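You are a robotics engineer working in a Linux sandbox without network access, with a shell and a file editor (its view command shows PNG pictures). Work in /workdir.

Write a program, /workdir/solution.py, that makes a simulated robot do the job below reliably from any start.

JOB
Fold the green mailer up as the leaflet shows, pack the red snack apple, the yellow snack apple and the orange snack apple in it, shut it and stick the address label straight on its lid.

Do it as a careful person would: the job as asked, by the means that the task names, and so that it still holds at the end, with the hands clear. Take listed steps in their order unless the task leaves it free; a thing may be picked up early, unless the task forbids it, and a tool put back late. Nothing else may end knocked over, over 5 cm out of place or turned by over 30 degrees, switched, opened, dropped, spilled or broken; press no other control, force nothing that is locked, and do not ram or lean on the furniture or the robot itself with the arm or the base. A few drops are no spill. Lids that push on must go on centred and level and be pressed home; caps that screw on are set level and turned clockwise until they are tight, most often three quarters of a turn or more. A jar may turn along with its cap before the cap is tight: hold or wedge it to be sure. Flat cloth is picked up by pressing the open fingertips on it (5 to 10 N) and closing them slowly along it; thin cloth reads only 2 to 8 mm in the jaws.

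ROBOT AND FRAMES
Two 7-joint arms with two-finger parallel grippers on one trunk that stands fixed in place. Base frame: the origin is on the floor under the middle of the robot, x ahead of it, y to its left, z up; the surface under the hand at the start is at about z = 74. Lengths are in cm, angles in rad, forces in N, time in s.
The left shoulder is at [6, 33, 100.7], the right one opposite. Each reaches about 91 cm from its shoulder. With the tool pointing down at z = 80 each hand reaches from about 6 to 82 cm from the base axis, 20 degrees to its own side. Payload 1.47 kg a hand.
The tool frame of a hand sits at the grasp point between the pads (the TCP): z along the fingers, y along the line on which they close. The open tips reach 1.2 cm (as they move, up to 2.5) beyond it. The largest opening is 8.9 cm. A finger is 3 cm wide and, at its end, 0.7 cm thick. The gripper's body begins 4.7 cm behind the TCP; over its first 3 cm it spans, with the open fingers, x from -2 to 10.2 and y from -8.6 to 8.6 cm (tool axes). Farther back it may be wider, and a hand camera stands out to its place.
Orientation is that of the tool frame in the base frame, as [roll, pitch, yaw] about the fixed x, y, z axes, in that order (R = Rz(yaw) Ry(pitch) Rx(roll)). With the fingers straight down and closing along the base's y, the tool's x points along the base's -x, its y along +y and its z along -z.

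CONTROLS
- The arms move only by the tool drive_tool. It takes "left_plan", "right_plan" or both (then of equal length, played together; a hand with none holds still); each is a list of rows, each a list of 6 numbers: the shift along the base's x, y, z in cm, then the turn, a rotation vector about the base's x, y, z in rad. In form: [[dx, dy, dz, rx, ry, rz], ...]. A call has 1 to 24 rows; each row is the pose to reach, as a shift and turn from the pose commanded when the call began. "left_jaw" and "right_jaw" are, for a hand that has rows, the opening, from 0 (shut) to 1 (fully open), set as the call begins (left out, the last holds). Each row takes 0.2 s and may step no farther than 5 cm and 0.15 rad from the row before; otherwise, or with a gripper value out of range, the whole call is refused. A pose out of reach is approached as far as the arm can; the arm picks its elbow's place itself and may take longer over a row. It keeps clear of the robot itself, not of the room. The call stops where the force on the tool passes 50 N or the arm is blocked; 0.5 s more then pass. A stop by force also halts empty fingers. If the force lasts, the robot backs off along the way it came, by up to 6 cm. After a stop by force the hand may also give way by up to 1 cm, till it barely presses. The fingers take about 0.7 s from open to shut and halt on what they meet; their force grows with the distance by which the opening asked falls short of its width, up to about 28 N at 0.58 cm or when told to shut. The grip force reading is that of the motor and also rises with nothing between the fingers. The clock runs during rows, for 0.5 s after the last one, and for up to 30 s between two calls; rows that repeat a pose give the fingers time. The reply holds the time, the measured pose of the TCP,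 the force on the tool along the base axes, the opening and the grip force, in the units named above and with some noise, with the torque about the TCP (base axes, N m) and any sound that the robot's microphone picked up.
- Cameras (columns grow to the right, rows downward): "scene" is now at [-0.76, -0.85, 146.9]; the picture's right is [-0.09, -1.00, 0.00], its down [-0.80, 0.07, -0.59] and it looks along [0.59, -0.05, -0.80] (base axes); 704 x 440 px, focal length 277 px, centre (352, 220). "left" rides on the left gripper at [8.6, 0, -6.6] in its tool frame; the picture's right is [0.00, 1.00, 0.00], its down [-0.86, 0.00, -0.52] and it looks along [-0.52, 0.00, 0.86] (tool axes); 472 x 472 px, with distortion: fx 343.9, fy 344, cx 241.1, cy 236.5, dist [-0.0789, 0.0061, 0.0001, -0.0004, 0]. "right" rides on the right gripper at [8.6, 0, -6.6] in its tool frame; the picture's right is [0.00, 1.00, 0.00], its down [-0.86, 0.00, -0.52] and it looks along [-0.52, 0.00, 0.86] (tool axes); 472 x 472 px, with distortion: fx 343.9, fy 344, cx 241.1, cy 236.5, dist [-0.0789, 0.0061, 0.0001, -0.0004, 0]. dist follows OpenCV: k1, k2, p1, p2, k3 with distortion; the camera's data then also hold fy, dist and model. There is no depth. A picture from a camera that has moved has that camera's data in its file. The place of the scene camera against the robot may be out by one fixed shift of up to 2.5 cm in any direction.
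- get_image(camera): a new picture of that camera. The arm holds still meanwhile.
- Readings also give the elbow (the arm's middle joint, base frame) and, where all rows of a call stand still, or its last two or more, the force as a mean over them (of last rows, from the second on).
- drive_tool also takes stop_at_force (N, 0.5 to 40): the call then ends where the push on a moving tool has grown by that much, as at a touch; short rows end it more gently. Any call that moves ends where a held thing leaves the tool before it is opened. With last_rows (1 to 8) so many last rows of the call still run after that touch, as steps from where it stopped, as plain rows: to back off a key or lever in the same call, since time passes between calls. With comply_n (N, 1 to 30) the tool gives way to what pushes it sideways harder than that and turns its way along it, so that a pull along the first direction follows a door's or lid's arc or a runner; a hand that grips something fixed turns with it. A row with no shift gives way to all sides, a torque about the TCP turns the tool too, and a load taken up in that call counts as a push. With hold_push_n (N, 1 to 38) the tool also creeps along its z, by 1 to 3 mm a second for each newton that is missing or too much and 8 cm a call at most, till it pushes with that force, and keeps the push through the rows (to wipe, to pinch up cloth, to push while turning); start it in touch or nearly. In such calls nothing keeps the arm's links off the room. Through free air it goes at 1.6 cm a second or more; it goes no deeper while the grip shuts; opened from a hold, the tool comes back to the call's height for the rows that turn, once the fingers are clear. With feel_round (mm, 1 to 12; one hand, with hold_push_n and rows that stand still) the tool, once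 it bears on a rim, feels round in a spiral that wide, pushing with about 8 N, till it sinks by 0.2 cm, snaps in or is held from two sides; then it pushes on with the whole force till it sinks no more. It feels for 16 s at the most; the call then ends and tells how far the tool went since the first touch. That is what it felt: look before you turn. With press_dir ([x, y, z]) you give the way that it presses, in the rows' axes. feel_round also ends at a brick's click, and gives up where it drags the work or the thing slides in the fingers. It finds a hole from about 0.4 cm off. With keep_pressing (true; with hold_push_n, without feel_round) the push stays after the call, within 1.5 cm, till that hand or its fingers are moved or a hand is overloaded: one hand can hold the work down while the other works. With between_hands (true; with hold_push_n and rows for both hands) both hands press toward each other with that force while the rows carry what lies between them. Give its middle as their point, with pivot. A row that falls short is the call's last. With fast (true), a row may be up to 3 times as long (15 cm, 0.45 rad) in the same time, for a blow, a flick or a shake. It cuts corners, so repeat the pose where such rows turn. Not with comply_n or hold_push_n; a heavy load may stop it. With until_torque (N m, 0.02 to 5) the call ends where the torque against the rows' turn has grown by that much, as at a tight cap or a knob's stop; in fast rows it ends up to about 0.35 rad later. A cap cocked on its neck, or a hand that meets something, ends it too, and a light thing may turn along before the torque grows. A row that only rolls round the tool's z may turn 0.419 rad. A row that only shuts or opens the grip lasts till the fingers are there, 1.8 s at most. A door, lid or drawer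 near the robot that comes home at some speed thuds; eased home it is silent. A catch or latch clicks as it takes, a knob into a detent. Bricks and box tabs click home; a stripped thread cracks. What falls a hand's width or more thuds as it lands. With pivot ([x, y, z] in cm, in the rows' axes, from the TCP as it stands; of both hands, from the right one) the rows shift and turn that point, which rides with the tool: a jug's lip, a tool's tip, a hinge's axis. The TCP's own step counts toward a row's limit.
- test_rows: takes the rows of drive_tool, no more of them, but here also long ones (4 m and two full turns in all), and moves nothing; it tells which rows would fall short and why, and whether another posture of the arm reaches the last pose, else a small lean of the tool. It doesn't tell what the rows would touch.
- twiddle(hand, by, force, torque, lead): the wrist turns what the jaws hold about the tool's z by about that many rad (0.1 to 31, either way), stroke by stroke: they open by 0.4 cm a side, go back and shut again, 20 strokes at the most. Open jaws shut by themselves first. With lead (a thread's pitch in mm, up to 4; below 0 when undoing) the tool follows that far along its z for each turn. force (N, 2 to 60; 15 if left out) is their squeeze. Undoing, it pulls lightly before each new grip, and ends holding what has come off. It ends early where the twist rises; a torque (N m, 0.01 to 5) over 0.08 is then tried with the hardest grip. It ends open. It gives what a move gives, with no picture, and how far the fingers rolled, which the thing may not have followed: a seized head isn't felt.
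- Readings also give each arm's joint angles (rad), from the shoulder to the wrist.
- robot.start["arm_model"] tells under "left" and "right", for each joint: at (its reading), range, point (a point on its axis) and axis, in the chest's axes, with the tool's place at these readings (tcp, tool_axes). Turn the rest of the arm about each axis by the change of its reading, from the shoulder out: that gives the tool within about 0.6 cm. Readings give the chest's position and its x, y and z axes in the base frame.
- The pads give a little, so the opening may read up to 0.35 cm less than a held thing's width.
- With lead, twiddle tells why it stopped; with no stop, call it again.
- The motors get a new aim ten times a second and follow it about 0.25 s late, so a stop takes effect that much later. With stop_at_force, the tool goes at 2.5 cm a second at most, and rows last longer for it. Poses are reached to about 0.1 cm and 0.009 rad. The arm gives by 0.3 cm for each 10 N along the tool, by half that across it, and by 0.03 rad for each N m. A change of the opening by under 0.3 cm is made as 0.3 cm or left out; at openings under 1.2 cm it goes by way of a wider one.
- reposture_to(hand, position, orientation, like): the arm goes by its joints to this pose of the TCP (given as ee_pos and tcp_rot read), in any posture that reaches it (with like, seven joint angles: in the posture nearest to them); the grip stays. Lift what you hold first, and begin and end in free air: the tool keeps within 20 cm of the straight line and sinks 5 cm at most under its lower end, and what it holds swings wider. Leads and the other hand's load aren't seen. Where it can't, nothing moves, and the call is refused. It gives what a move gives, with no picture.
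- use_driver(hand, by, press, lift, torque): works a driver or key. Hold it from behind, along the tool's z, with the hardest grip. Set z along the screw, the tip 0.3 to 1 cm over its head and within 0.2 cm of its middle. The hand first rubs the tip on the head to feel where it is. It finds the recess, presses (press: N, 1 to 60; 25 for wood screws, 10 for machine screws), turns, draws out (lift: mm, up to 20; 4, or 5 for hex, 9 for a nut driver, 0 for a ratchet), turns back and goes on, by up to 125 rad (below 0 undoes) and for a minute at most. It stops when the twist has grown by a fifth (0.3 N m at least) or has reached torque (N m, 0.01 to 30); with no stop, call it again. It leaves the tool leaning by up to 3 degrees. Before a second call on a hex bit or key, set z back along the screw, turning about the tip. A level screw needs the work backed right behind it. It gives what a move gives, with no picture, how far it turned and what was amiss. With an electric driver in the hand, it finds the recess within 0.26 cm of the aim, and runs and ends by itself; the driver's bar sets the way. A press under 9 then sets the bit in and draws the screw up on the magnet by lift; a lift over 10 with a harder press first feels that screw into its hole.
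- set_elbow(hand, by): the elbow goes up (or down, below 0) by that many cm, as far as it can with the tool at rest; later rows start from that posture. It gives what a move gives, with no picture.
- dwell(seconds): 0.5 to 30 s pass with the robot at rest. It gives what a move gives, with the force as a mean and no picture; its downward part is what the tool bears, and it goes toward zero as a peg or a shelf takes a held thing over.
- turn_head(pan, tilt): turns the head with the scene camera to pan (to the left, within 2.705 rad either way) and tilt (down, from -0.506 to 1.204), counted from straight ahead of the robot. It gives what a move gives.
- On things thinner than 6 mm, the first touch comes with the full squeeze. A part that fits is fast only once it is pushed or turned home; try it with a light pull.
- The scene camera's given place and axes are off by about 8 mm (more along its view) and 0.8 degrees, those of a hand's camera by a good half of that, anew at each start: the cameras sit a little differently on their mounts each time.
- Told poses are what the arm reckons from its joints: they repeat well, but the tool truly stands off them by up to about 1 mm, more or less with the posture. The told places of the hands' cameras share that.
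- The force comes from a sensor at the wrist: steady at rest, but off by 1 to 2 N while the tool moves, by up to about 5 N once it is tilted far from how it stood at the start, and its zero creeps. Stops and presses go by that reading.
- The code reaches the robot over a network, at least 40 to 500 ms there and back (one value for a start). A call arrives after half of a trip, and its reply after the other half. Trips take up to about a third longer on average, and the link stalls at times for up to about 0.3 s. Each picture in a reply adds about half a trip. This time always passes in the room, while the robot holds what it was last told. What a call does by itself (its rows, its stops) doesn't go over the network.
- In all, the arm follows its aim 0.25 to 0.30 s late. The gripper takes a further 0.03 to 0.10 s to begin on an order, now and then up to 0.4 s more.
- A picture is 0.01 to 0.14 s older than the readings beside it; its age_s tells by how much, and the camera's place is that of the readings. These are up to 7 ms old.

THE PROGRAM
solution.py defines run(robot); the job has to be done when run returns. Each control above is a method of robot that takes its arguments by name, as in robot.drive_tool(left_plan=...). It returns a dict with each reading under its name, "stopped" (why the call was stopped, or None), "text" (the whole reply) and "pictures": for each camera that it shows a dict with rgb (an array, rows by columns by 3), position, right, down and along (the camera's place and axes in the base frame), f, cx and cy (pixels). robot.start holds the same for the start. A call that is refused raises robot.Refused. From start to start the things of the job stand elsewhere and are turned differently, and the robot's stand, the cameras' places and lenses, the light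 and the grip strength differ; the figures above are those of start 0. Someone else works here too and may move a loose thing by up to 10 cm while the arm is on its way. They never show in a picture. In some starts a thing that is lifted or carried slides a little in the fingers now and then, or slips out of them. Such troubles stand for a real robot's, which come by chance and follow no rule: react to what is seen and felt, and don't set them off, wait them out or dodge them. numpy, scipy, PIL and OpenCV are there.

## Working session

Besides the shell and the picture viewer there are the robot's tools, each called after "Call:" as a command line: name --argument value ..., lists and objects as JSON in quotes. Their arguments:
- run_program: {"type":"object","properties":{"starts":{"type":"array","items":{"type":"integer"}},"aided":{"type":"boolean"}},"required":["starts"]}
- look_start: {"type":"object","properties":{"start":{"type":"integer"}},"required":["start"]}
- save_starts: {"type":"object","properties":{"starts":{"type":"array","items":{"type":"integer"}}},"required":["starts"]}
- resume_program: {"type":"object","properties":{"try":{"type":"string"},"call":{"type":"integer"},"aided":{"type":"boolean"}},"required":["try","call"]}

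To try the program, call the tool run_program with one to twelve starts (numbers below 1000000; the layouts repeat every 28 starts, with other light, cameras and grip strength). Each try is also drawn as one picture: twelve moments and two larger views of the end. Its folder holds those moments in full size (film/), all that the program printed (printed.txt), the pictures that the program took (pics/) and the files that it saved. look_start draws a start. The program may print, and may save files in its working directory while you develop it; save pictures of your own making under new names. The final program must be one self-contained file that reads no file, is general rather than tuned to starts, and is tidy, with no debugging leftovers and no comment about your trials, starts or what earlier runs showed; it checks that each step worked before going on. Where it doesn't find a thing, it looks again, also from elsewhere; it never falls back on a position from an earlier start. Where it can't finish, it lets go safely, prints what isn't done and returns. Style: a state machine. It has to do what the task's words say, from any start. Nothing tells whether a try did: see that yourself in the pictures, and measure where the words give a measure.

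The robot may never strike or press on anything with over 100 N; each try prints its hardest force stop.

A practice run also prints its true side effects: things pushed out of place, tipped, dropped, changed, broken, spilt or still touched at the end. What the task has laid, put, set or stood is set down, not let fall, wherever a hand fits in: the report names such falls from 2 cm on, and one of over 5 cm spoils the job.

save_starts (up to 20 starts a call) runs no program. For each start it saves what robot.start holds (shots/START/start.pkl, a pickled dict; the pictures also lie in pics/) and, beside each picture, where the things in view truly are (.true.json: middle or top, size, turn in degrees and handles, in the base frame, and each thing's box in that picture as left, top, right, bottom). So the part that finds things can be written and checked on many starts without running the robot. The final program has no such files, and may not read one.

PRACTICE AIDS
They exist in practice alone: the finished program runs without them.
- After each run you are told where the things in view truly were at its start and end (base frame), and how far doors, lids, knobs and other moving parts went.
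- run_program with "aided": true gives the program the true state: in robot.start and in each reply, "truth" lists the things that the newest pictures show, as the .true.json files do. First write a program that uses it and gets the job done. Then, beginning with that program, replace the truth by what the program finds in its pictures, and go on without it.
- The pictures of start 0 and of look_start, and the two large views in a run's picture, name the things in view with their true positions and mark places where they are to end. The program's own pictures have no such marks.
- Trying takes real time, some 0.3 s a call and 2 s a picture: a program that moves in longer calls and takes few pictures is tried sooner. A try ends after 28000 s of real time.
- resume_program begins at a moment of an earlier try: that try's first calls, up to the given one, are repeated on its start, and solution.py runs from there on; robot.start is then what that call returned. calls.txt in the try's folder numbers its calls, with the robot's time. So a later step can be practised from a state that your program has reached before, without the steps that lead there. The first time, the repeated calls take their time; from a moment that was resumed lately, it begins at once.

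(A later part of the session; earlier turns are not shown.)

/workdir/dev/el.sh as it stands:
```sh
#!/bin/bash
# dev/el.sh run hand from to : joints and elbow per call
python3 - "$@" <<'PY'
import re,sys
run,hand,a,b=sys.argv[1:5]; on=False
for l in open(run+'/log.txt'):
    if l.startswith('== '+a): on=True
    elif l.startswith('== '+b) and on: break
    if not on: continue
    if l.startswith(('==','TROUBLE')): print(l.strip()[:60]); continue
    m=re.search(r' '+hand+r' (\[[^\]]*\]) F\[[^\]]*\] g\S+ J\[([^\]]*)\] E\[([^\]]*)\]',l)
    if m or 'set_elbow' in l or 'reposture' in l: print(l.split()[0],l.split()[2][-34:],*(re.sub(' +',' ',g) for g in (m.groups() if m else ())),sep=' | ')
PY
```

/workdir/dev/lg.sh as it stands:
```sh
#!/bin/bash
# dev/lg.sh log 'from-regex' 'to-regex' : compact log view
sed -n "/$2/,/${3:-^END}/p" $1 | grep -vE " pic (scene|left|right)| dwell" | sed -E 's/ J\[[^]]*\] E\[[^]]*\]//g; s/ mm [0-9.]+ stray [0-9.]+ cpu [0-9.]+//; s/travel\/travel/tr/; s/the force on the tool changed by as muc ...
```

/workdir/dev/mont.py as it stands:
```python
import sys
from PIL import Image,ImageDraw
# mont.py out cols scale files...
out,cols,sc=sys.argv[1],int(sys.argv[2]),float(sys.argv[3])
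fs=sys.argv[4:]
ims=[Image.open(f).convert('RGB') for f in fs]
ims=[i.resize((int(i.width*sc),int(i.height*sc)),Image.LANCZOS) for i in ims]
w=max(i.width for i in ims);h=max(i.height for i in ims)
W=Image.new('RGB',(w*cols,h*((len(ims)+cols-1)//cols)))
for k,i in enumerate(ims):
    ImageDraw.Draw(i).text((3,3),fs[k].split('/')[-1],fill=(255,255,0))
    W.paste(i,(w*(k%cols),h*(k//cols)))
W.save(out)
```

```bash
cd /workdir; grep PLAN runs/060_start102/log.txt | cut -c1-600; W=220 dev/lg.sh runs/060_start102/log.txt '== front wall' '== right ears'; dev/el.sh runs/060_start102 R 'front wall' 'right ears'; grep -n -E "TROUBLE|STOP the force on the tool passed|passed its" runs/0[56]*/log.txt | cut -c1-190
```

```text
PLAN edge [-0.   31.94] right -74.75 feeder [41.7  11.45 74.  ] -102.0723939284053 (41.8, 11.5, 81.5, -102.0, 0) [(37.7, -45.4, 76.5), (52.5, -40.2, 76.6), (54.8, -51.9, 76.6)] {'back wall': ('r', 40, -22, -90), 'front wall': ('l', 40, -22, -90), 'right ears': ('r', 42, -24, -90), 'left ears': ('l', 39, -28, -90), 'left flap': ('l', 54, -24, -110), 'left latch': ('l', 48, -16, -90), 'right flap': ('r', 51, -10, -100), 'right latch': ('r', 51, -10, -100), 'pack': ('r', 48, -10, -90), 'close': ('r', 45, -18, -100)}
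== front wall call 133 t=238 apples [[55.1, -59.8], [39.1, -59.8], [47.1, -61.8]]
 135 244s lookout/tr L [-16.78 -2.73 15.41] F[0 -1 0] g0.0
 136 246s lookout/tr L [-17.95 -3.06 17.02] F[0 0 0] g0.0
SEE 138 (39.51,-22.81,267.6) err [0.09 -0. 0.1 ] -0.6 tilt 0 | front=2 back=54
 139 252s pin_base/tr R [-1.02 2.53 10.15] F[1 -1 -2] g0.0
 140 254s front_wall/pin_base/press R [-1.1 2.52 1.7 ] F[1 -1 -2] g0.0
 141 255s front_wall/pin_base/press R [-1.14 2.45 1.2 ] F[-1 -3 5] g0.0
 142 256s pin_base/press/bear R [-1.13 2.45 1.18] F[0 -4 12] g0.0
 143 257s pin_base/press/bear R [-1.13 2.44 1.17] F[0 -5 19] g0.0
SEE 145 (39.54,-22.80,267.6) err [0.1 -0.04 0.1 ] -0.6 tilt 0 | front=2/1 back=54/53
 146 260s raise_front_wall/tr L [-3.18 -14.95 8.55] F[0 0 0] g0.0 r [-1.12 2.42 1.17] F[0 -5 19] g0.0
 147 262s set_elbow l [-3.2 -14.94 8.56] F[0 0 0] g0.0 r [-1.12 2.42 1.17] F[0 -6 19] g0.0
 148 264s front_wall/raise_front_wall L [-3.2 -13.98 -3.44] F[0 0 0] g0.0 r [-1.12 2.42 1.17] F[0 -5 19] g0.0
 149 269s front_wall/raise_front_wall L [-3.11 -5.92 5. ] F[-1 -4 2] g0.0 r [-1.03 2.67 1.18] F[0 -1 16] g0.0
 150 271s front_wall/raise_front_wall L [-3.26 -13.99 6.03] F[1 0 0] g0.0 r [-1.03 2.67 1.18] F[0 -2 17] g0.0
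 151 274s poise_at_front_wall/tr L [-1.91 -13.66 8.9 ] F[1 0 0] g0.0 r [-1.03 2.67 1.17] F[0 -2 17] g0.0
SEE 153 (39.77,-22.84,267.1) err [0.16 0.04 0.1 ] -0.1 tilt 0 | front=51/50 back=54/51
 154 275s front_wall/pin_base R [-1.06 2.19 2.08] F[1 -1 -2] g0.0
 155 276s front_wall/pin_base/press R [-1.04 4.23 1.78] F[0 -1 -2] g0.0
 156 277s front_wall/pin_base/press R [-1.03 4.23 1.21] F[1 -3 5] g0.0
 157 278s pin_base/press/bear R [-1.04 4.24 1.19] F[1 -4 11] g0.0
 158 279s pin_base/press/bear R [-1.04 4.23 1.18] F[2 -6 18] g0.0
 159 280s poise_at_front_wall/tr L [-1.88 -13.71 8.96] F[1 0 0] g0.0 r [-1.04 4.23 1.18] F[2 -6 18] g0.0
 160 285s front_wall/fold_front_wall L [-1.77 -3.31 5.35] F[1 -1 3] g0.0 r [-0.99 4.42 1.19] F[2 -4 16] g0.0
 161 288s front_wall/fold_front_wall L [-1.72 -1.35 3.1 ] F[-5 -8 21] g0.0 r [-0.96 4.47 1.19] F[2 -3 15] g0.0
 162 288s front_wall/fold_front_wall/bear L [-1.74 -1.15 2.67] F[-3 -4 16] g0.0 r [-0.95 4.47 1.19] F[2 -3 16] g0.0
 163 289s front_wall/fold_front_wall/bear L [-1.73 -1.13 2.6 ] F[-5 -5 20] g0.0 r [-0.95 4.47 1.19] F[2 -3 16] g0.0
 164 290s front_wall/fold_front_wall/bear L [-1.73 -1.12 2.57] F[-6 -6 23] g0.0 r [-0.95 4.47 1.19] F[2 -3 15] g0.0
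 165 291s front_wall/fold_front_wall/bear L [-1.72 -1.1 2.55] F[-7 -7 25] g0.0 r [-0.95 4.47 1.19] F[2 -3 15] g0.0
 166 295s front_wall/fold_front_wall L [-1.95 -10.8 11.14] F[1 0 0] g0.0 r [-0.95 4.46 1.18] F[2 -3 16] g0.0
 167 298s front_wall/fold_front_wall R [14.9 -0.69 16.56] F[1 -1 -2] g0.0
 168 299s lookout/tr L [-18.06 -2.92 17.02] F[1 0 0] g0.0
SEE 170 (40.01,-22.97,267.2) err [0.13 -0.01 0.1 ] -0.2 tilt 0 | front=93 back=51 RfrontE=-41/-41 LfrontE=-41/-41
== right ears call 170 t=299 apples [[55.1, -59.8], [39.1, -59.8], [47.1, -61.8]]
== front wall call 133 t=238 apples [[55.1, -59.8], [39.1, -
139 | pin_base/travel/travel | [-1.02 2.53 10.15] | -2. 0.3 1.9 2.6 0.6 0.7 1.1 |  8 -41 129
140 | front_wall/pin_base/press | [-1.1 2.52 1.7 ] | -1.2 0.4 1.2 2.6 0.7 0.5 0.9 |  15 -44 127
141 | front_wall/pin_base/press | [-1.14 2.45 1.2 ] | -1.2 0.4 1.2 2.6 0.7 0.5 0.9 |  16 -44 127
142 | pin_base/press/bear | [-1.13 2.45 1.18] | -1.2 0.4 1.1 2.6 0.7 0.5 0.9 |  15 -44 127
143 | pin_base/press/bear | [-1.13 2.44 1.17] | -1.2 0.4 1.1 2.6 0.7 0.5 0.9 |  16 -44 127
147 | set_elbow
154 | front_wall/pin_base | [-1.06 2.19 2.08] | -1.2 0.4 1.2 2.6 0.7 0.5 0.9 |  15 -43 127
155 | front_wall/pin_base/press | [-1.04 4.23 1.78] | -1.1 0.4 1.1 2.5 0.7 0.5 1.  |  16 -44 127
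156 | front_wall/pin_base/press | [-1.03 4.23 1.21] | -1.1 0.4 1.1 2.5 0.6 0.5 0.9 |  17 -44 126
157 | pin_base/press/bear | [-1.04 4.24 1.19] | -1.1 0.4 1.1 2.5 0.6 0.5 0.9 |  17 -44 126
158 | pin_base/press/bear | [-1.04 4.23 1.18] | -1.1 0.4 1.1 2.5 0.6 0.5 0.9 |  17 -44 126
167 | front_wall/fold_front_wall | [14.9 -0.69 16.56] | -1.6 -0.3 0.9 2.4 0.8 1.5 0.6 |  10 -27 130
runs/050_start16/log.txt:504:TROUBLE shut the left arm cannot reach [62. -9. 89.]
runs/050_start16/log.txt:524:TROUBLE shut the left arm cannot reach [62. -9. 89.]
runs/050_start16/log.txt:544:TROUBLE shut the left arm cannot reach [62. -9. 89.]
runs/050_start18/log.txt:23:TROUBLE slide there is no room to turn the blank
runs/050_start18/log.txt:164:TROUBLE front wall the left arm fell short
runs/050_start18/log.txt:197:TROUBLE front wall the left arm fell short
runs/050_start18/log.txt:228:TROUBLE front wall the left arm fell short
runs/050_start6/log.txt:563:TROUBLE peel the label does not come off
runs/051_start33/log.txt:487:TROUBLE pack an apple is missing
runs/051_start46/log.txt:167:  150 304s front_wall/fold_front_wall L [ -1.79 -10.66   5.48] F[ 1  0 -1] g0.0 J[ 1.4  0.4 -0.3  2.1  1.1  0.4  1.7] E[ 10  17 125] STOP stopped in row 10 (righ
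runs/051_start46/log.txt:168:TROUBLE front wall stopped in row 10 (right hand): the force on the tool passed its limit at 50 N (the readings are from after the stop); the commanded pose is n
runs/051_start48/log.txt:119:  106 227s front_wall/fold_front_wall L [ -1.81 -11.28   5.01] F[ 0 -1  0] g0.0 J[ 1.4 -0.2 -0.4  2.9  1.3  0.2  1.3] E[  7  36 130] STOP stopped in row 9 (right
runs/051_start48/log.txt:120:TROUBLE front wall stopped in row 9 (right hand): the force on the tool passed its limit at 50 N (the readings are from after the stop); the commanded pose is no
runs/053_start29/log.txt:139:  120 245s front_wall/fold_front_wall L [-1.83 -1.68  4.11] F[0 0 4] g0.0 J[0.4 0.2 0.2 2.3 1.  0.5 1.3] E[ 17  27 128] STOP stopped in row 7 (right hand): the f
runs/053_start29/log.txt:140:TROUBLE front wall stopped in row 7 (right hand): the force on the tool passed its limit at 50 N (the readings are from after the stop); the commanded pose is no
runs/053_start37/log.txt:168:TROUBLE right ears the mailer does not look as expected
runs/053_start37/log.txt:185:TROUBLE right ears the mailer does not look as expected
runs/053_start37/log.txt:200:TROUBLE right ears the mailer does not look as expected
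runs/053_start40/log.txt:40:TROUBLE slide the blank did not follow the fingers
runs/053_start42/log.txt:515:TROUBLE shut the left arm cannot reach [ 60. -13.  89.]
runs/053_start43/log.txt:54:TROUBLE slide the blank did not follow the fingers
runs/053_start43/log.txt:183:  158 286s lookout/travel/travel L [-19.25  -3.34  20.86] F[ 0 -3  5] g0.88 J[ 0.3 -0.1  0.   2.1 -0.   1.1  1.8] E[  8  32 130] STOP stopped in row 11 (left han
runs/053_start43/log.txt:191:TROUBLE right ears the mailer does not look as expected
runs/053_start43/log.txt:207:TROUBLE right ears the mailer does not look as expected
runs/053_start43/log.txt:222:TROUBLE right ears the mailer does not look as expected
runs/053_start47/log.txt:79:TROUBLE back wall the blank has been moved
runs/053_start47/log.txt:434:TROUBLE pack an apple is not where it was
runs/053_start47/log.txt:617:TROUBLE shut the left arm cannot reach [65.  4. 89.]
runs/053_start47/log.txt:637:TROUBLE shut the left arm cannot reach [64.  4. 89.]
runs/053_start47/log.txt:657:TROUBLE shut the left arm cannot reach [64.  4. 89.]
runs/053_start47/log.txt:677:TROUBLE shut the left arm cannot reach [64.  4. 89.]
runs/053_start74/log.txt:71:TROUBLE slide the left arm fell short
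runs/053_start74/log.txt:101:TROUBLE slide the left arm fell short
runs/053_start74/log.txt:130:TROUBLE slide the right arm fell short
runs/053_start74/log.txt:152:TROUBLE slide the mailer does not look as expected
runs/054_start74/log.txt:69:  138 286s slide/steer_blank L [-13.28  11.8    0.11] F[0 0 3] g0.0 J[ 0.8  1.  -0.1  1.1  0.1  0.7 -1.6] E[ 25  13 111] R [12.37 14.14 -0.01] F[1 1 0] g0.0 J[-1.
runs/054_start74/log.txt:70:TROUBLE slide stopped in row 5 (right hand): the force on the tool passed its limit at 50 N (the readings are from after the stop); the commanded pose is now the 
runs/054_start74/log.txt:97:  161 331s slide/steer_blank L [-10.79  10.56   0.26] F[-1 -1  2] g0.0 J[ 0.8  1.  -0.   1.2 -0.   0.8 -1.4] E[ 25  13 113] R [14.48 12.2   0.01] F[0 0 0] g0.0 J[
runs/054_start74/log.txt:98:TROUBLE slide stopped in row 7 (right hand): the force on the tool passed its limit at 50 N (the readings are from after the stop); the commanded pose is now the 
runs/054_start74/log.txt:124:  183 373s slide/steer_blank L [-10.59  13.86   0.16] F[ 0 -2  4] g0.0 J[ 0.8  1.   0.   1.2 -0.1  0.8 -1.2] E[ 25  13 112] R [14.91 16.82  0.  ] F[0 1 1] g0.0 J
runs/054_start74/log.txt:125:TROUBLE slide stopped in row 7 (right hand): the force on the tool passed its limit at 50 N (the readings are from after the stop); the commanded pose is now the
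runs/055_start74/log.txt:13:  161 353s slide/steer_blank L [-10.92  10.18   0.22] F[-1 -1  3] g0.0 J[ 0.8  1.  -0.   1.2 -0.   0.9 -1.4] E[ 25  13 113] R [14.51 12.77  0.  ] F[0 0 1] g0.0 J[
runs/055_start74/log.txt:14:TROUBLE slide stopped in row 7 (right hand): the force on the tool passed its limit at 50 N (the readings are from after the stop); the commanded pose is now the 
runs/055_start74/log.txt:40:  183 391s slide/steer_blank L [-13.43  12.45  -0.04] F[-2 -2  4] g0.0 J[ 0.7  1.   0.1  1.2 -0.1  0.9 -1.3] E[ 26  14 113] R [12.1  14.11  0.01] F[-1  1  1] g0.0
runs/055_start74/log.txt:41:TROUBLE slide stopped in row 4 (right hand): the force on the tool passed its limit at 50 N (the readings are from after the stop); the commanded pose is now the 
runs/055_start74/log.txt:68:  206 428s slide/steer_blank L [-13.79  12.28  -0.05] F[-2 -2  3] g0.0 J[ 0.7  1.   0.1  1.1 -0.1  1.  -1.2] E[ 27  15 112] R [11.79 14.86  0.01] F[-1  0  2] g0.0
runs/055_start74/log.txt:69:TROUBLE slide stopped in row 5 (right hand): the force on the tool passed its limit at 50 N (the readings are from after the stop); the commanded pose is now the 
runs/055_start74/log.txt:95:  228 465s slide/steer_blank L [-14.83  11.37  -0.05] F[-2 -2  4] g0.0 J[ 0.7  0.9  0.1  1.3 -0.1  0.9 -1. ] E[ 26  16 115] R [10.38 16.73 -0.01] F[ 0 -1  2] g0.0
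runs/055_start74/log.txt:96:TROUBLE slide stopped in row 6 (right hand): the force on the tool passed its limit at 50 N (the readings are from after the stop); the commanded pose is now the 
runs/056_start74/log.txt:20:  164 353s slide/steer_blank L [-10.91  10.48   0.26] F[-1  0  3] g0.0 J[ 0.8  1.  -0.   1.2 -0.   0.8 -1.4] E[ 25  13 113] R [14.62 12.32  0.01] F[0 0 0] g0.0 J[
runs/056_start74/log.txt:21:TROUBLE slide stopped in row 1 (right hand): the force on the tool passed its limit at 50 N (the readings are from after the stop); the commanded pose is now the 
runs/057_start74/log.txt:13:  161 353s slide/steer_blank L [-11.61   7.35   0.22] F[ 0 -1  3] g0.0 J[ 0.8  1.  -0.   1.2  0.   1.  -1.3] E[ 25  13 113] R [12.49 15.29  0.04] F[0 0 0] g0.0 J[
runs/057_start74/log.txt:14:TROUBLE slide stopped in row 11 (right hand): the force on the tool passed its limit at 50 N (the readings are from after the stop); the commanded pose is now the
runs/057_start74/log.txt:40:  183 389s slide/steer_blank L [-14.11  12.2   -0.05] F[-2 -1  3] g0.0 J[ 0.7  0.9  0.   1.2 -0.   1.  -1.1] E[ 25  15 114] R [11.48 15.1  -0.02] F[ 0 -1  2] g0.0
runs/057_start74/log.txt:41:TROUBLE slide stopped in row 4 (right hand): the force on the tool passed its limit at 50 N (the readings are from after the stop); the commanded pose is now the 
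runs/058_start74/log.txt:19:TROUBLE slide the blank did not follow the fingers
runs/060_start102/log.txt:714:TROUBLE smooth the left arm fell short
runs/060_start102/log.txt:731:TROUBLE smooth the left arm fell short
runs/060_start102/log.txt:748:TROUBLE smooth the left arm fell short
runs/060_start102/log.txt:765:TROUBLE smooth the left arm fell short
runs/060_start102/log.txt:782:TROUBLE smooth the left arm fell short
runs/060_start58/log.txt:225:TROUBLE left flap the mailer does not look as expected
runs/060_start58/log.txt:544:TROUBLE tuck the tuck panel stands at 36 degrees
runs/060_start58/log.txt:583:TROUBLE tuck the tuck panel stands at 35 degrees
runs/060_start58/log.txt:624:TROUBLE tuck the tuck panel stands at 35 degrees
runs/060_start58/log.txt:663:TROUBLE tuck the tuck panel stands at 36 degrees
runs/060_start58/log.txt:703:TROUBLE tuck the tuck panel stands at 36 degrees
runs/060_start58/log.txt:741:TROUBLE tuck the tuck panel stands at 36 degrees
runs/060_start65/log.txt:162:TROUBLE right ears the left arm cannot reach [71. 24. 92.]
runs/060_start65/log.txt:177:TROUBLE right ears the left arm cannot reach [71. 24. 92.]
runs/060_start65/log.txt:187:TROUBLE right ears the left arm cannot reach [71. 24. 92.]
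runs/060_start65/log.txt:197:TROUBLE right ears the left arm cannot reach [71. 24. 92.]
runs/060_start65/log.txt:207:TROUBLE right ears the left arm cannot reach [71. 24. 92.]
runs/060_start65/log.txt:217:TROUBLE right ears the left arm cannot reach [71. 24. 92.]
runs/060_start71/log.txt:52:TROUBLE slide the blank did not follow the fingers
runs/062_start102/log.txt:3:TROUBLE smooth the left arm fell short
```

```bash
cd /workdir; sed -n 115,290p runs/066_start158/calls.txt | sed 's/ s drive_tool/ D/; s/ s get_image/ I/' | paste - - - - - - - - - -; ls runs/066_start158/pics | grep png | awk -F_ '$1>110 && $1<300' | tr '\n' ' '
```

```text
115 238.4 I	116 240.0 D	117 241.7 D	118 243.6 D	119 249.1 D	120 250.8 D	121 252.9 D	122 254.9 D	123 255.1 I	124 255.3 I
125 255.6 I	126 255.8 I	127 259.9 D	128 262.8 D	129 262.9 I	130 263.2 I	131 265.0 D	132 266.4 D	133 268.1 D	134 269.4 D
135 271.0 D	136 271.9 D	137 273.7 D	138 274.8 s dwell	139 275.7 D	140 277.0 D	141 277.9 D	142 278.8 D	143 280.8 D	144 285.9 D
145 290.8 D	146 292.5 D	147 292.7 I	148 292.9 I	149 293.4 I	150 299.1 D	151 301.5 D	152 301.6 I	153 301.9 I	154 307.4 D
155 308.5 s dwell	156 309.8 D	157 311.1 D	158 312.0 D	159 312.1 I	160 312.3 I	161 315.4 D	162 316.5 s set_elbow	163 318.4 D	164 323.5 D
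165 325.7 D	166 328.9 D	167 329.0 I	168 329.2 I	169 330.5 D	170 331.5 D	171 332.8 D	172 333.6 D	173 334.5 D	174 335.4 D
175 340.9 D	176 342.9 D	177 344.2 D	178 345.9 D	179 347.7 D	180 349.4 D	181 352.9 D	182 354.0 s dwell	183 357.3 D	184 358.4 s dwell
185 361.1 D	186 362.2 s set_elbow	187 365.8 s reposture_to	188 367.7 D	189 367.9 I	190 371.3 D	191 371.4 I	192 371.7 I	193 375.1 D	194 375.2 I
195 379.1 D	196 379.2 I	197 379.5 I	198 385.6 D	199 385.7 I	200 386.0 I	201 387.9 D	202 389.4 D	203 390.8 D	204 392.5 D
205 393.6 D	206 395.3 D	207 400.6 D	208 400.7 I	209 400.9 I	210 404.6 D	211 405.9 D	212 407.2 D	213 408.1 D	214 409.0 D
215 410.7 D	216 416.1 D	217 418.1 D	218 420.1 D	219 421.8 D	220 422.9 D	221 424.6 D	222 427.9 D	223 429.1 s dwell	224 432.2 D
225 432.4 I	226 435.8 D	227 435.9 I	228 436.2 I	229 439.6 D	230 439.7 I	231 442.7 D	232 442.9 I	233 443.1 I	234 446.6 D
235 447.7 s dwell	236 449.0 D	237 450.3 D	238 451.2 D	239 452.1 D	240 453.8 D	241 459.3 D	242 461.1 D	243 463.3 D	244 465.0 D
245 467.1 D	246 468.9 D	247 472.4 D	248 473.6 s dwell	249 476.9 D	250 477.0 I	251 481.0 D	252 482.1 s dwell	253 482.3 I	254 482.5 I
255 486.8 D	256 487.9 s dwell	257 488.0 I	258 491.7 D	259 491.8 I	260 492.0 I	261 497.4 D	262 497.5 I	263 497.7 I	264 499.8 D
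265 501.2 D	266 502.7 D	267 504.4 D	268 505.7 D	269 507.4 D	270 512.9 D	271 514.0 s dwell	272 514.2 I	273 514.4 I	274 517.9 D
275 519.2 D	276 520.5 D	277 521.4 D	278 523.2 D	279 528.7 D	280 531.2 D	281 532.1 D	282 533.0 D	283 533.9 D	284 537.6 D
285 540.0 D	286 541.8 D	287 541.9 I	288 542.2 I	289 542.8 I	290 548.3 D				
111_scene.png 112_left.png 113_right.png 126_scene.png 128_scene.png 129_right.png 131_scene.png 132_scene.png 134_scene.png 135_left.png 136_right.png 145_scene.png 146_left.png 147_right.png 148_scene.png 151_scene.png 152_left.png 171_scene.png 172_left.png 173_scene.png 176_scene.png 177_left.png 183_scene.png 184_left.png 192_scene.png 193_left.png 216_scene.png 218_scene.png 219_left.png 221_scene.png 223_scene.png 224_left.png 226_scene.png 227_left.png 235_scene.png 236_left.png 253_scene.png 255_scene.png 256_left.png 258_scene.png 260_scene.png 261_left.png 279_scene.png 282_scene.png 283_left.png 286_scene.png 288_scene.png 289_left.png 291_scene.png 292_left.png 
```

```bash
cd /workdir; grep PLAN runs/053_start29/log.txt | cut -c1-260; sed -n 128,143p runs/053_start29/log.txt | sed -E 's/ +/ /g' | cut -c1-260; python3 - <<'EOF'
import re,glob
for d in sorted(glob.glob('/workdir/runs/0[56]*/log.txt')):
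    L=[l for l in open(d) if 'fold_front_wall' in l or 'poise_at_front_wall' in l]
    o=[]
    for l in L[1:5]:
        m=re.search(r' [rl] \[([^\]]*)\] F\[([^\]]*)\] g\S+ J\[([^\]]*)\]',l)
        if m: o.append(re.sub(' +',' ',m[2]).strip()); j=re.sub(' +',' ',m[3]); y=m[1].split()[1]
    if o: print(d[14:-8],int(d.split('start')[1][:-8])%28,' | '.join(o),' J',j,y)
EOF
cd runs/066_start158/pics; python3 /workdir/dev/mont.py /workdir/dev/m.png 3 0.8 151_scene.png 171_scene.png 192_scene.png 216_scene.png 235_scene.png 253_scene.png
```

```text
PLAN edge [ 0.  37.1] right -69.25 feeder [62.5  31.16 74.  ] -115.9950562492174 (62.0, 31.3, 81.5, -116.0, 0) [(42.9, -32.6, 76.5), (57.2, -40.8, 76.6), (78.2, -30.3, 76.6)] {'back wall': ('r', 45, 0, -90), 'front wall': ('l', 45, 0, -90), 'right ears': ('r',
 110 229s pic scene front_wall/track/view
 111 229s pic left front_wall/track/view
SEE 111 (45.73,0.13,-90.8) err [-0.17 -0.13 0.1 ] 0.8 tilt 0 mm 0.551 stray 0.000 cpu 0.4 | front=51/51 back=56/52
 112 231s front_wall/pin_base R [-1.24 1.93 1.87] F[0 0 0] g0.0 J[-0.2 0.6 0.7 2.2 0.9 0.3 1.1] E[ 25 -33 124]
 113 232s front_wall/pin_base/press R [-1.11 4.29 1.64] F[0 0 0] g0.0 J[-0.1 0.6 0.7 2.2 0.9 0.3 1.2] E[ 26 -32 123]
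 114 234s front_wall/pin_base/press R [-1.15 4.44 1.23] F[0 1 3] g0.0 J[-0.1 0.6 0.7 2.1 0.9 0.3 1.2] E[ 26 -32 123]
 115 234s pin_base/press/bear R [-1.15 4.45 1.21] F[ 3 -2 10] g0.0 J[-0.1 0.6 0.7 2.1 0.9 0.3 1.2] E[ 26 -32 123]
 116 235s pin_base/press/bear R [-1.15 4.44 1.2 ] F[ 5 -4 17] g0.0 J[-0.1 0.6 0.7 2.1 0.9 0.3 1.2] E[ 26 -32 122]
 117 236s pin_base/press/bear R [-1.16 4.44 1.19] F[ 5 -5 19] g0.0 J[-0.1 0.6 0.7 2.1 0.9 0.3 1.2] E[ 26 -32 122]
 118 237s poise_at_front_wall/travel/travel L [ -1.88 -13.75 8.91] F[ 1 0 -1] g0.0 J[ 0.5 -0.2 0.3 2.7 1. 0.5 1.4] E[ 5 32 130] r [-1.16 4.45 1.19] F[ 5 -5 19] g0.0 J[-0.1 0.6 0.7 2.1 0.9 0.3 1.2] E[ 26 -32 122]
 119 243s front_wall/fold_front_wall L [-1.83 -3.42 5.14] F[ 0 -3 0] g0.0 J[0.4 0.2 0.2 2.4 1. 0.5 1.3] E[ 15 28 129] r [-1.24 4.61 1.22] F[ 2 -1 16] g0.0 J[-0.1 0.6 0.7 2.1 0.9 0.3 1.2] E[ 26 -32 122]
 120 245s front_wall/fold_front_wall L [-1.83 -1.68 4.11] F[0 0 4] g0.0 J[0.4 0.2 0.2 2.3 1. 0.5 1.3] E[ 17 27 128] STOP stopped in row 7 (right hand): the force on the tool passed its limit at 50 N (the reading
TROUBLE front wall stopped in row 7 (right hand): the force on the tool passed its limit at 50 N (the readings are from after the stop); the commanded pose is now the measured one
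 121 247s back_off/grip L [-1.77 -1.63 4.4 ] F[ 1 -1 2] g3.03 J[0.4 0.2 0.2 2.3 1. 0.5 1.3] E[ 17 27 128]
 122 249s back_off L [-6.67 -1.94 16.58] F[ 0 1 -1] g3.0 J[ 0.3 -0.1 0.1 2.4 0.7 0.8 1.5] E[ 8 32 130] r [-1.21 4.71 1.28] F[1 1 4] g0.0 J[-0.1 0.6 0.7 2.1 0.9 0.3 1.2] E[ 26 -32 122]
 123 251s back_off/grip R [-1.29 4.68 1.39] F[0 1 4] g3.0 J[-0.1 0.6 0.7 2.1 0.9 0.3 1.2] E[ 26 -32 123]
050_start14 14 2 -6 19 | 3 -1 17 | 2 0 15 | 3 -1 16  J 0.1 0.3 0.3 2.4 1.4 0.5 0.8 4.59
050_start16 16 4 -5 17 | 2 -1 15 | 2 -1 15 | 2 0 15  J 0.1 0.3 0.4 2.4 1.4 0.4 0.8 4.67
050_start2 2 5 -5 18 | 3 1 16 | 3 1 15 | 3 1 15  J 0.1 0.3 0.6 2.4 1.6 0.3 0.7 4.66
050_start24 24 5 -4 18 | 2 2 14 | 2 2 13 | 2 2 13  J 0.5 0.3 0.2 2.4 1.7 0.4 0.7 4.76
050_start6 6 5 -5 19 | 3 1 15 | 2 2 14 | 3 2 15  J 0.6 0.3 0.1 2.4 1.6 0.5 0.7 4.72
050_start8 8 4 -4 17 | 3 0 15 | 3 0 14 | 3 0 14  J -0.1 0.6 0.7 2.2 1. 0.3 1.1 4.58
050_start9 9 4 -5 17 | 2 -1 15 | 2 0 14 | 2 0 14  J 0. 0.7 0.6 1.9 0.8 0.3 1.3 4.77
051_start32 4 3 -5 18 | 2 -2 16 | 0 1 13 | 1 1 14  J 0.1 0.5 0.4 2.1 1.1 0.4 1.  4.7
051_start33 5 3 -4 19 | 0 3 15 | 0 4 14 | 0 3 15  J 0. 0.4 0.6 2.3 1.3 0.3 0.9 4.7
051_start39 11 4 -6 17 | 2 0 14 | 2 1 13 | 2 1 14  J  0.6 0.5 -0.1 2.1 1.4 0.6 0.9 4.76
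051_start41 13 4 -6 17 | 2 -1 15 | 3 -1 14 | 2 0 13  J -0. 0.5 0.6 2.2 1.1 0.3 1.1 4.62
051_start44 16 2 -6 20 | 1 -1 17 | 1 0 16 | 1 -1 17  J -0. 0.4 0.6 2.3 1.3 0.4 0.9 4.64
051_start45 17 4 -5 18 | 3 -1 15 | 4 -1 15 | 3 -1 14  J 0.2 0.4 0.3 2.3 1.4 0.5 0.8 4.64
051_start46 18 2 -8 23 | 0 -6 18 | 0 -4 17  J -1. 0.4 0.9 2.5 0.7 0.5 0.9 4.38
051_start48 20 4 -5 24 | 4 -4 18 | 3 -1 17  J -0.1 0.5 0.8 2.4 1.5 0.2 0.8 4.52
051_start49 21 4 -4 19 | 3 0 17 | 2 1 16 | 2 1 16  J 0. 0.5 0.7 2.2 1.3 0.2 1.  4.69
051_start50 22 3 -5 17 | 3 1 13 | 3 2 13 | 2 2 13  J -1.4 -0.6 1.9 2.5 1.8 1. 0.8 4.66
051_start53 25 4 -5 18 | 2 0 16 | 2 0 16 | 2 1 15  J 0.2 0.4 0.4 2.3 1.4 0.4 0.9 4.75
051_start54 26 3 -4 18 | 2 0 15 | 2 0 15 | 2 1 15  J 0.1 0.5 0.4 2.1 1.2 0.4 1.  4.7
053_start28 0 4 -4 18 | 2 0 15 | 1 1 13 | 2 1 14  J -0.2 0.5 0.8 2.3 1.2 0.2 0.9 4.67
053_start29 1 5 -5 19 | 2 -1 16 | 3 -3 17  J -0.1 0.6 0.6 2.1 0.9 0.3 1.2 4.38
053_start31 3 6 -6 16 | 4 -2 15 | 4 -1 14 | 4 -1 15  J  0.7 0.5 -0.3 2.2 1.4 0.7 0.9 4.7
053_start37 9 3 -5 18 | 2 -1 18 | 2 0 16 | 2 0 16  J 0. 0.7 0.6 1.9 0.8 0.3 1.3 4.76
053_start38 10 4 -5 21 | 3 -2 20 | 3 -2 20 | 2 -1 19  J  2.7 -0.7 -2.2 2.3 0.5 0.2 1.4 4.67
053_start40 12 4 -4 18 | 2 0 15 | 2 1 15 | 2 1 15  J 0.1 0.4 0.5 2.3 1.4 0.3 0.9 4.57
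053_start42 14 3 -6 17 | 0 -1 13 | 1 2 12 | 0 2 11  J 0.1 0.3 0.3 2.4 1.4 0.5 0.8 4.64
053_start43 15 5 -5 17 | 2 -1 15 | 2 0 15 | 2 0 14  J -0.1 0.7 0.7 2. 0.7 0.3 1.3 4.65
053_start47 19 3 -4 18 | 2 0 16 | 2 1 15 | 2 0 15  J -0.1 0.6 0.7 2.2 1. 0.3 1.1 4.67
053_start51 23 4 -5 17 | 2 0 15 | 2 1 14 | 2 1 14  J -0.3 0.7 0.8 2.2 0.6 0.2 1.3 4.76
053_start55 27 4 -4 18 | 1 2 14 | 0 2 14 | 1 2 14  J 0.3 0.6 0.5 2. 1.1 0.3 1.2 4.78
060_start102 18 2 -6 18 | 2 -4 16 | 2 -3 15 | 2 -3 16  J -1.1 0.4 1.1 2.5 0.6 0.5 0.9 4.47
060_start57 1 5 -4 18 | 2 -1 16 | 2 0 15 | 2 0 15  J 0. 0.5 0.5 2.2 1.1 0.4 1.  4.65
060_start58 2 4 -5 19 | 2 -2 17 | 1 -1 16 | 1 -1 16  J 0.1 0.3 0.6 2.4 1.6 0.3 0.7 4.47
060_start62 6 3 -5 18 | 2 1 15 | 2 3 14 | 2 2 14  J  0.9 0.3 -0.2 2.4 1.7 0.6 0.8 4.74
060_start63 7 5 -6 20 | 3 0 16 | 2 1 15 | 3 1 16  J -0.1 0.5 0.7 2.3 1.3 0.2 0.9 4.72
060_start64 8 4 -5 18 | 2 -1 16 | 2 -1 16 | 1 0 15  J -0.1 0.6 0.7 2.1 0.9 0.3 1.1 4.53
060_start65 9 5 -5 18 | 2 0 15 | 2 0 15 | 1 1 15  J 0. 0.7 0.6 1.9 0.7 0.3 1.4 4.67
060_start70 14 3 -6 18 | 2 -1 14 | 2 0 14 | 2 0 14  J 0.1 0.3 0.3 2.4 1.4 0.5 0.8 4.65
060_start71 15 4 -6 17 | 3 -1 14 | 3 -1 14 | 2 0 13  J -0.1 0.7 0.7 2. 0.7 0.3 1.3 4.71
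060_start75 19 2 -4 17 | 0 -2 15 | 1 0 15 | 0 0 14  J -0. 0.6 0.6 2.1 1. 0.3 1.1 4.65
060_start79 23 4 -5 17 | 1 0 15 | 2 0 15 | 1 0 15  J -0.2 0.6 0.7 2.2 0.9 0.3 1.2 4.76
060_start80 24 2 -4 16 | 1 1 13 | 1 1 13 | 1 1 12  J 0.5 0.3 0.2 2.4 1.7 0.4 0.7 4.71
```

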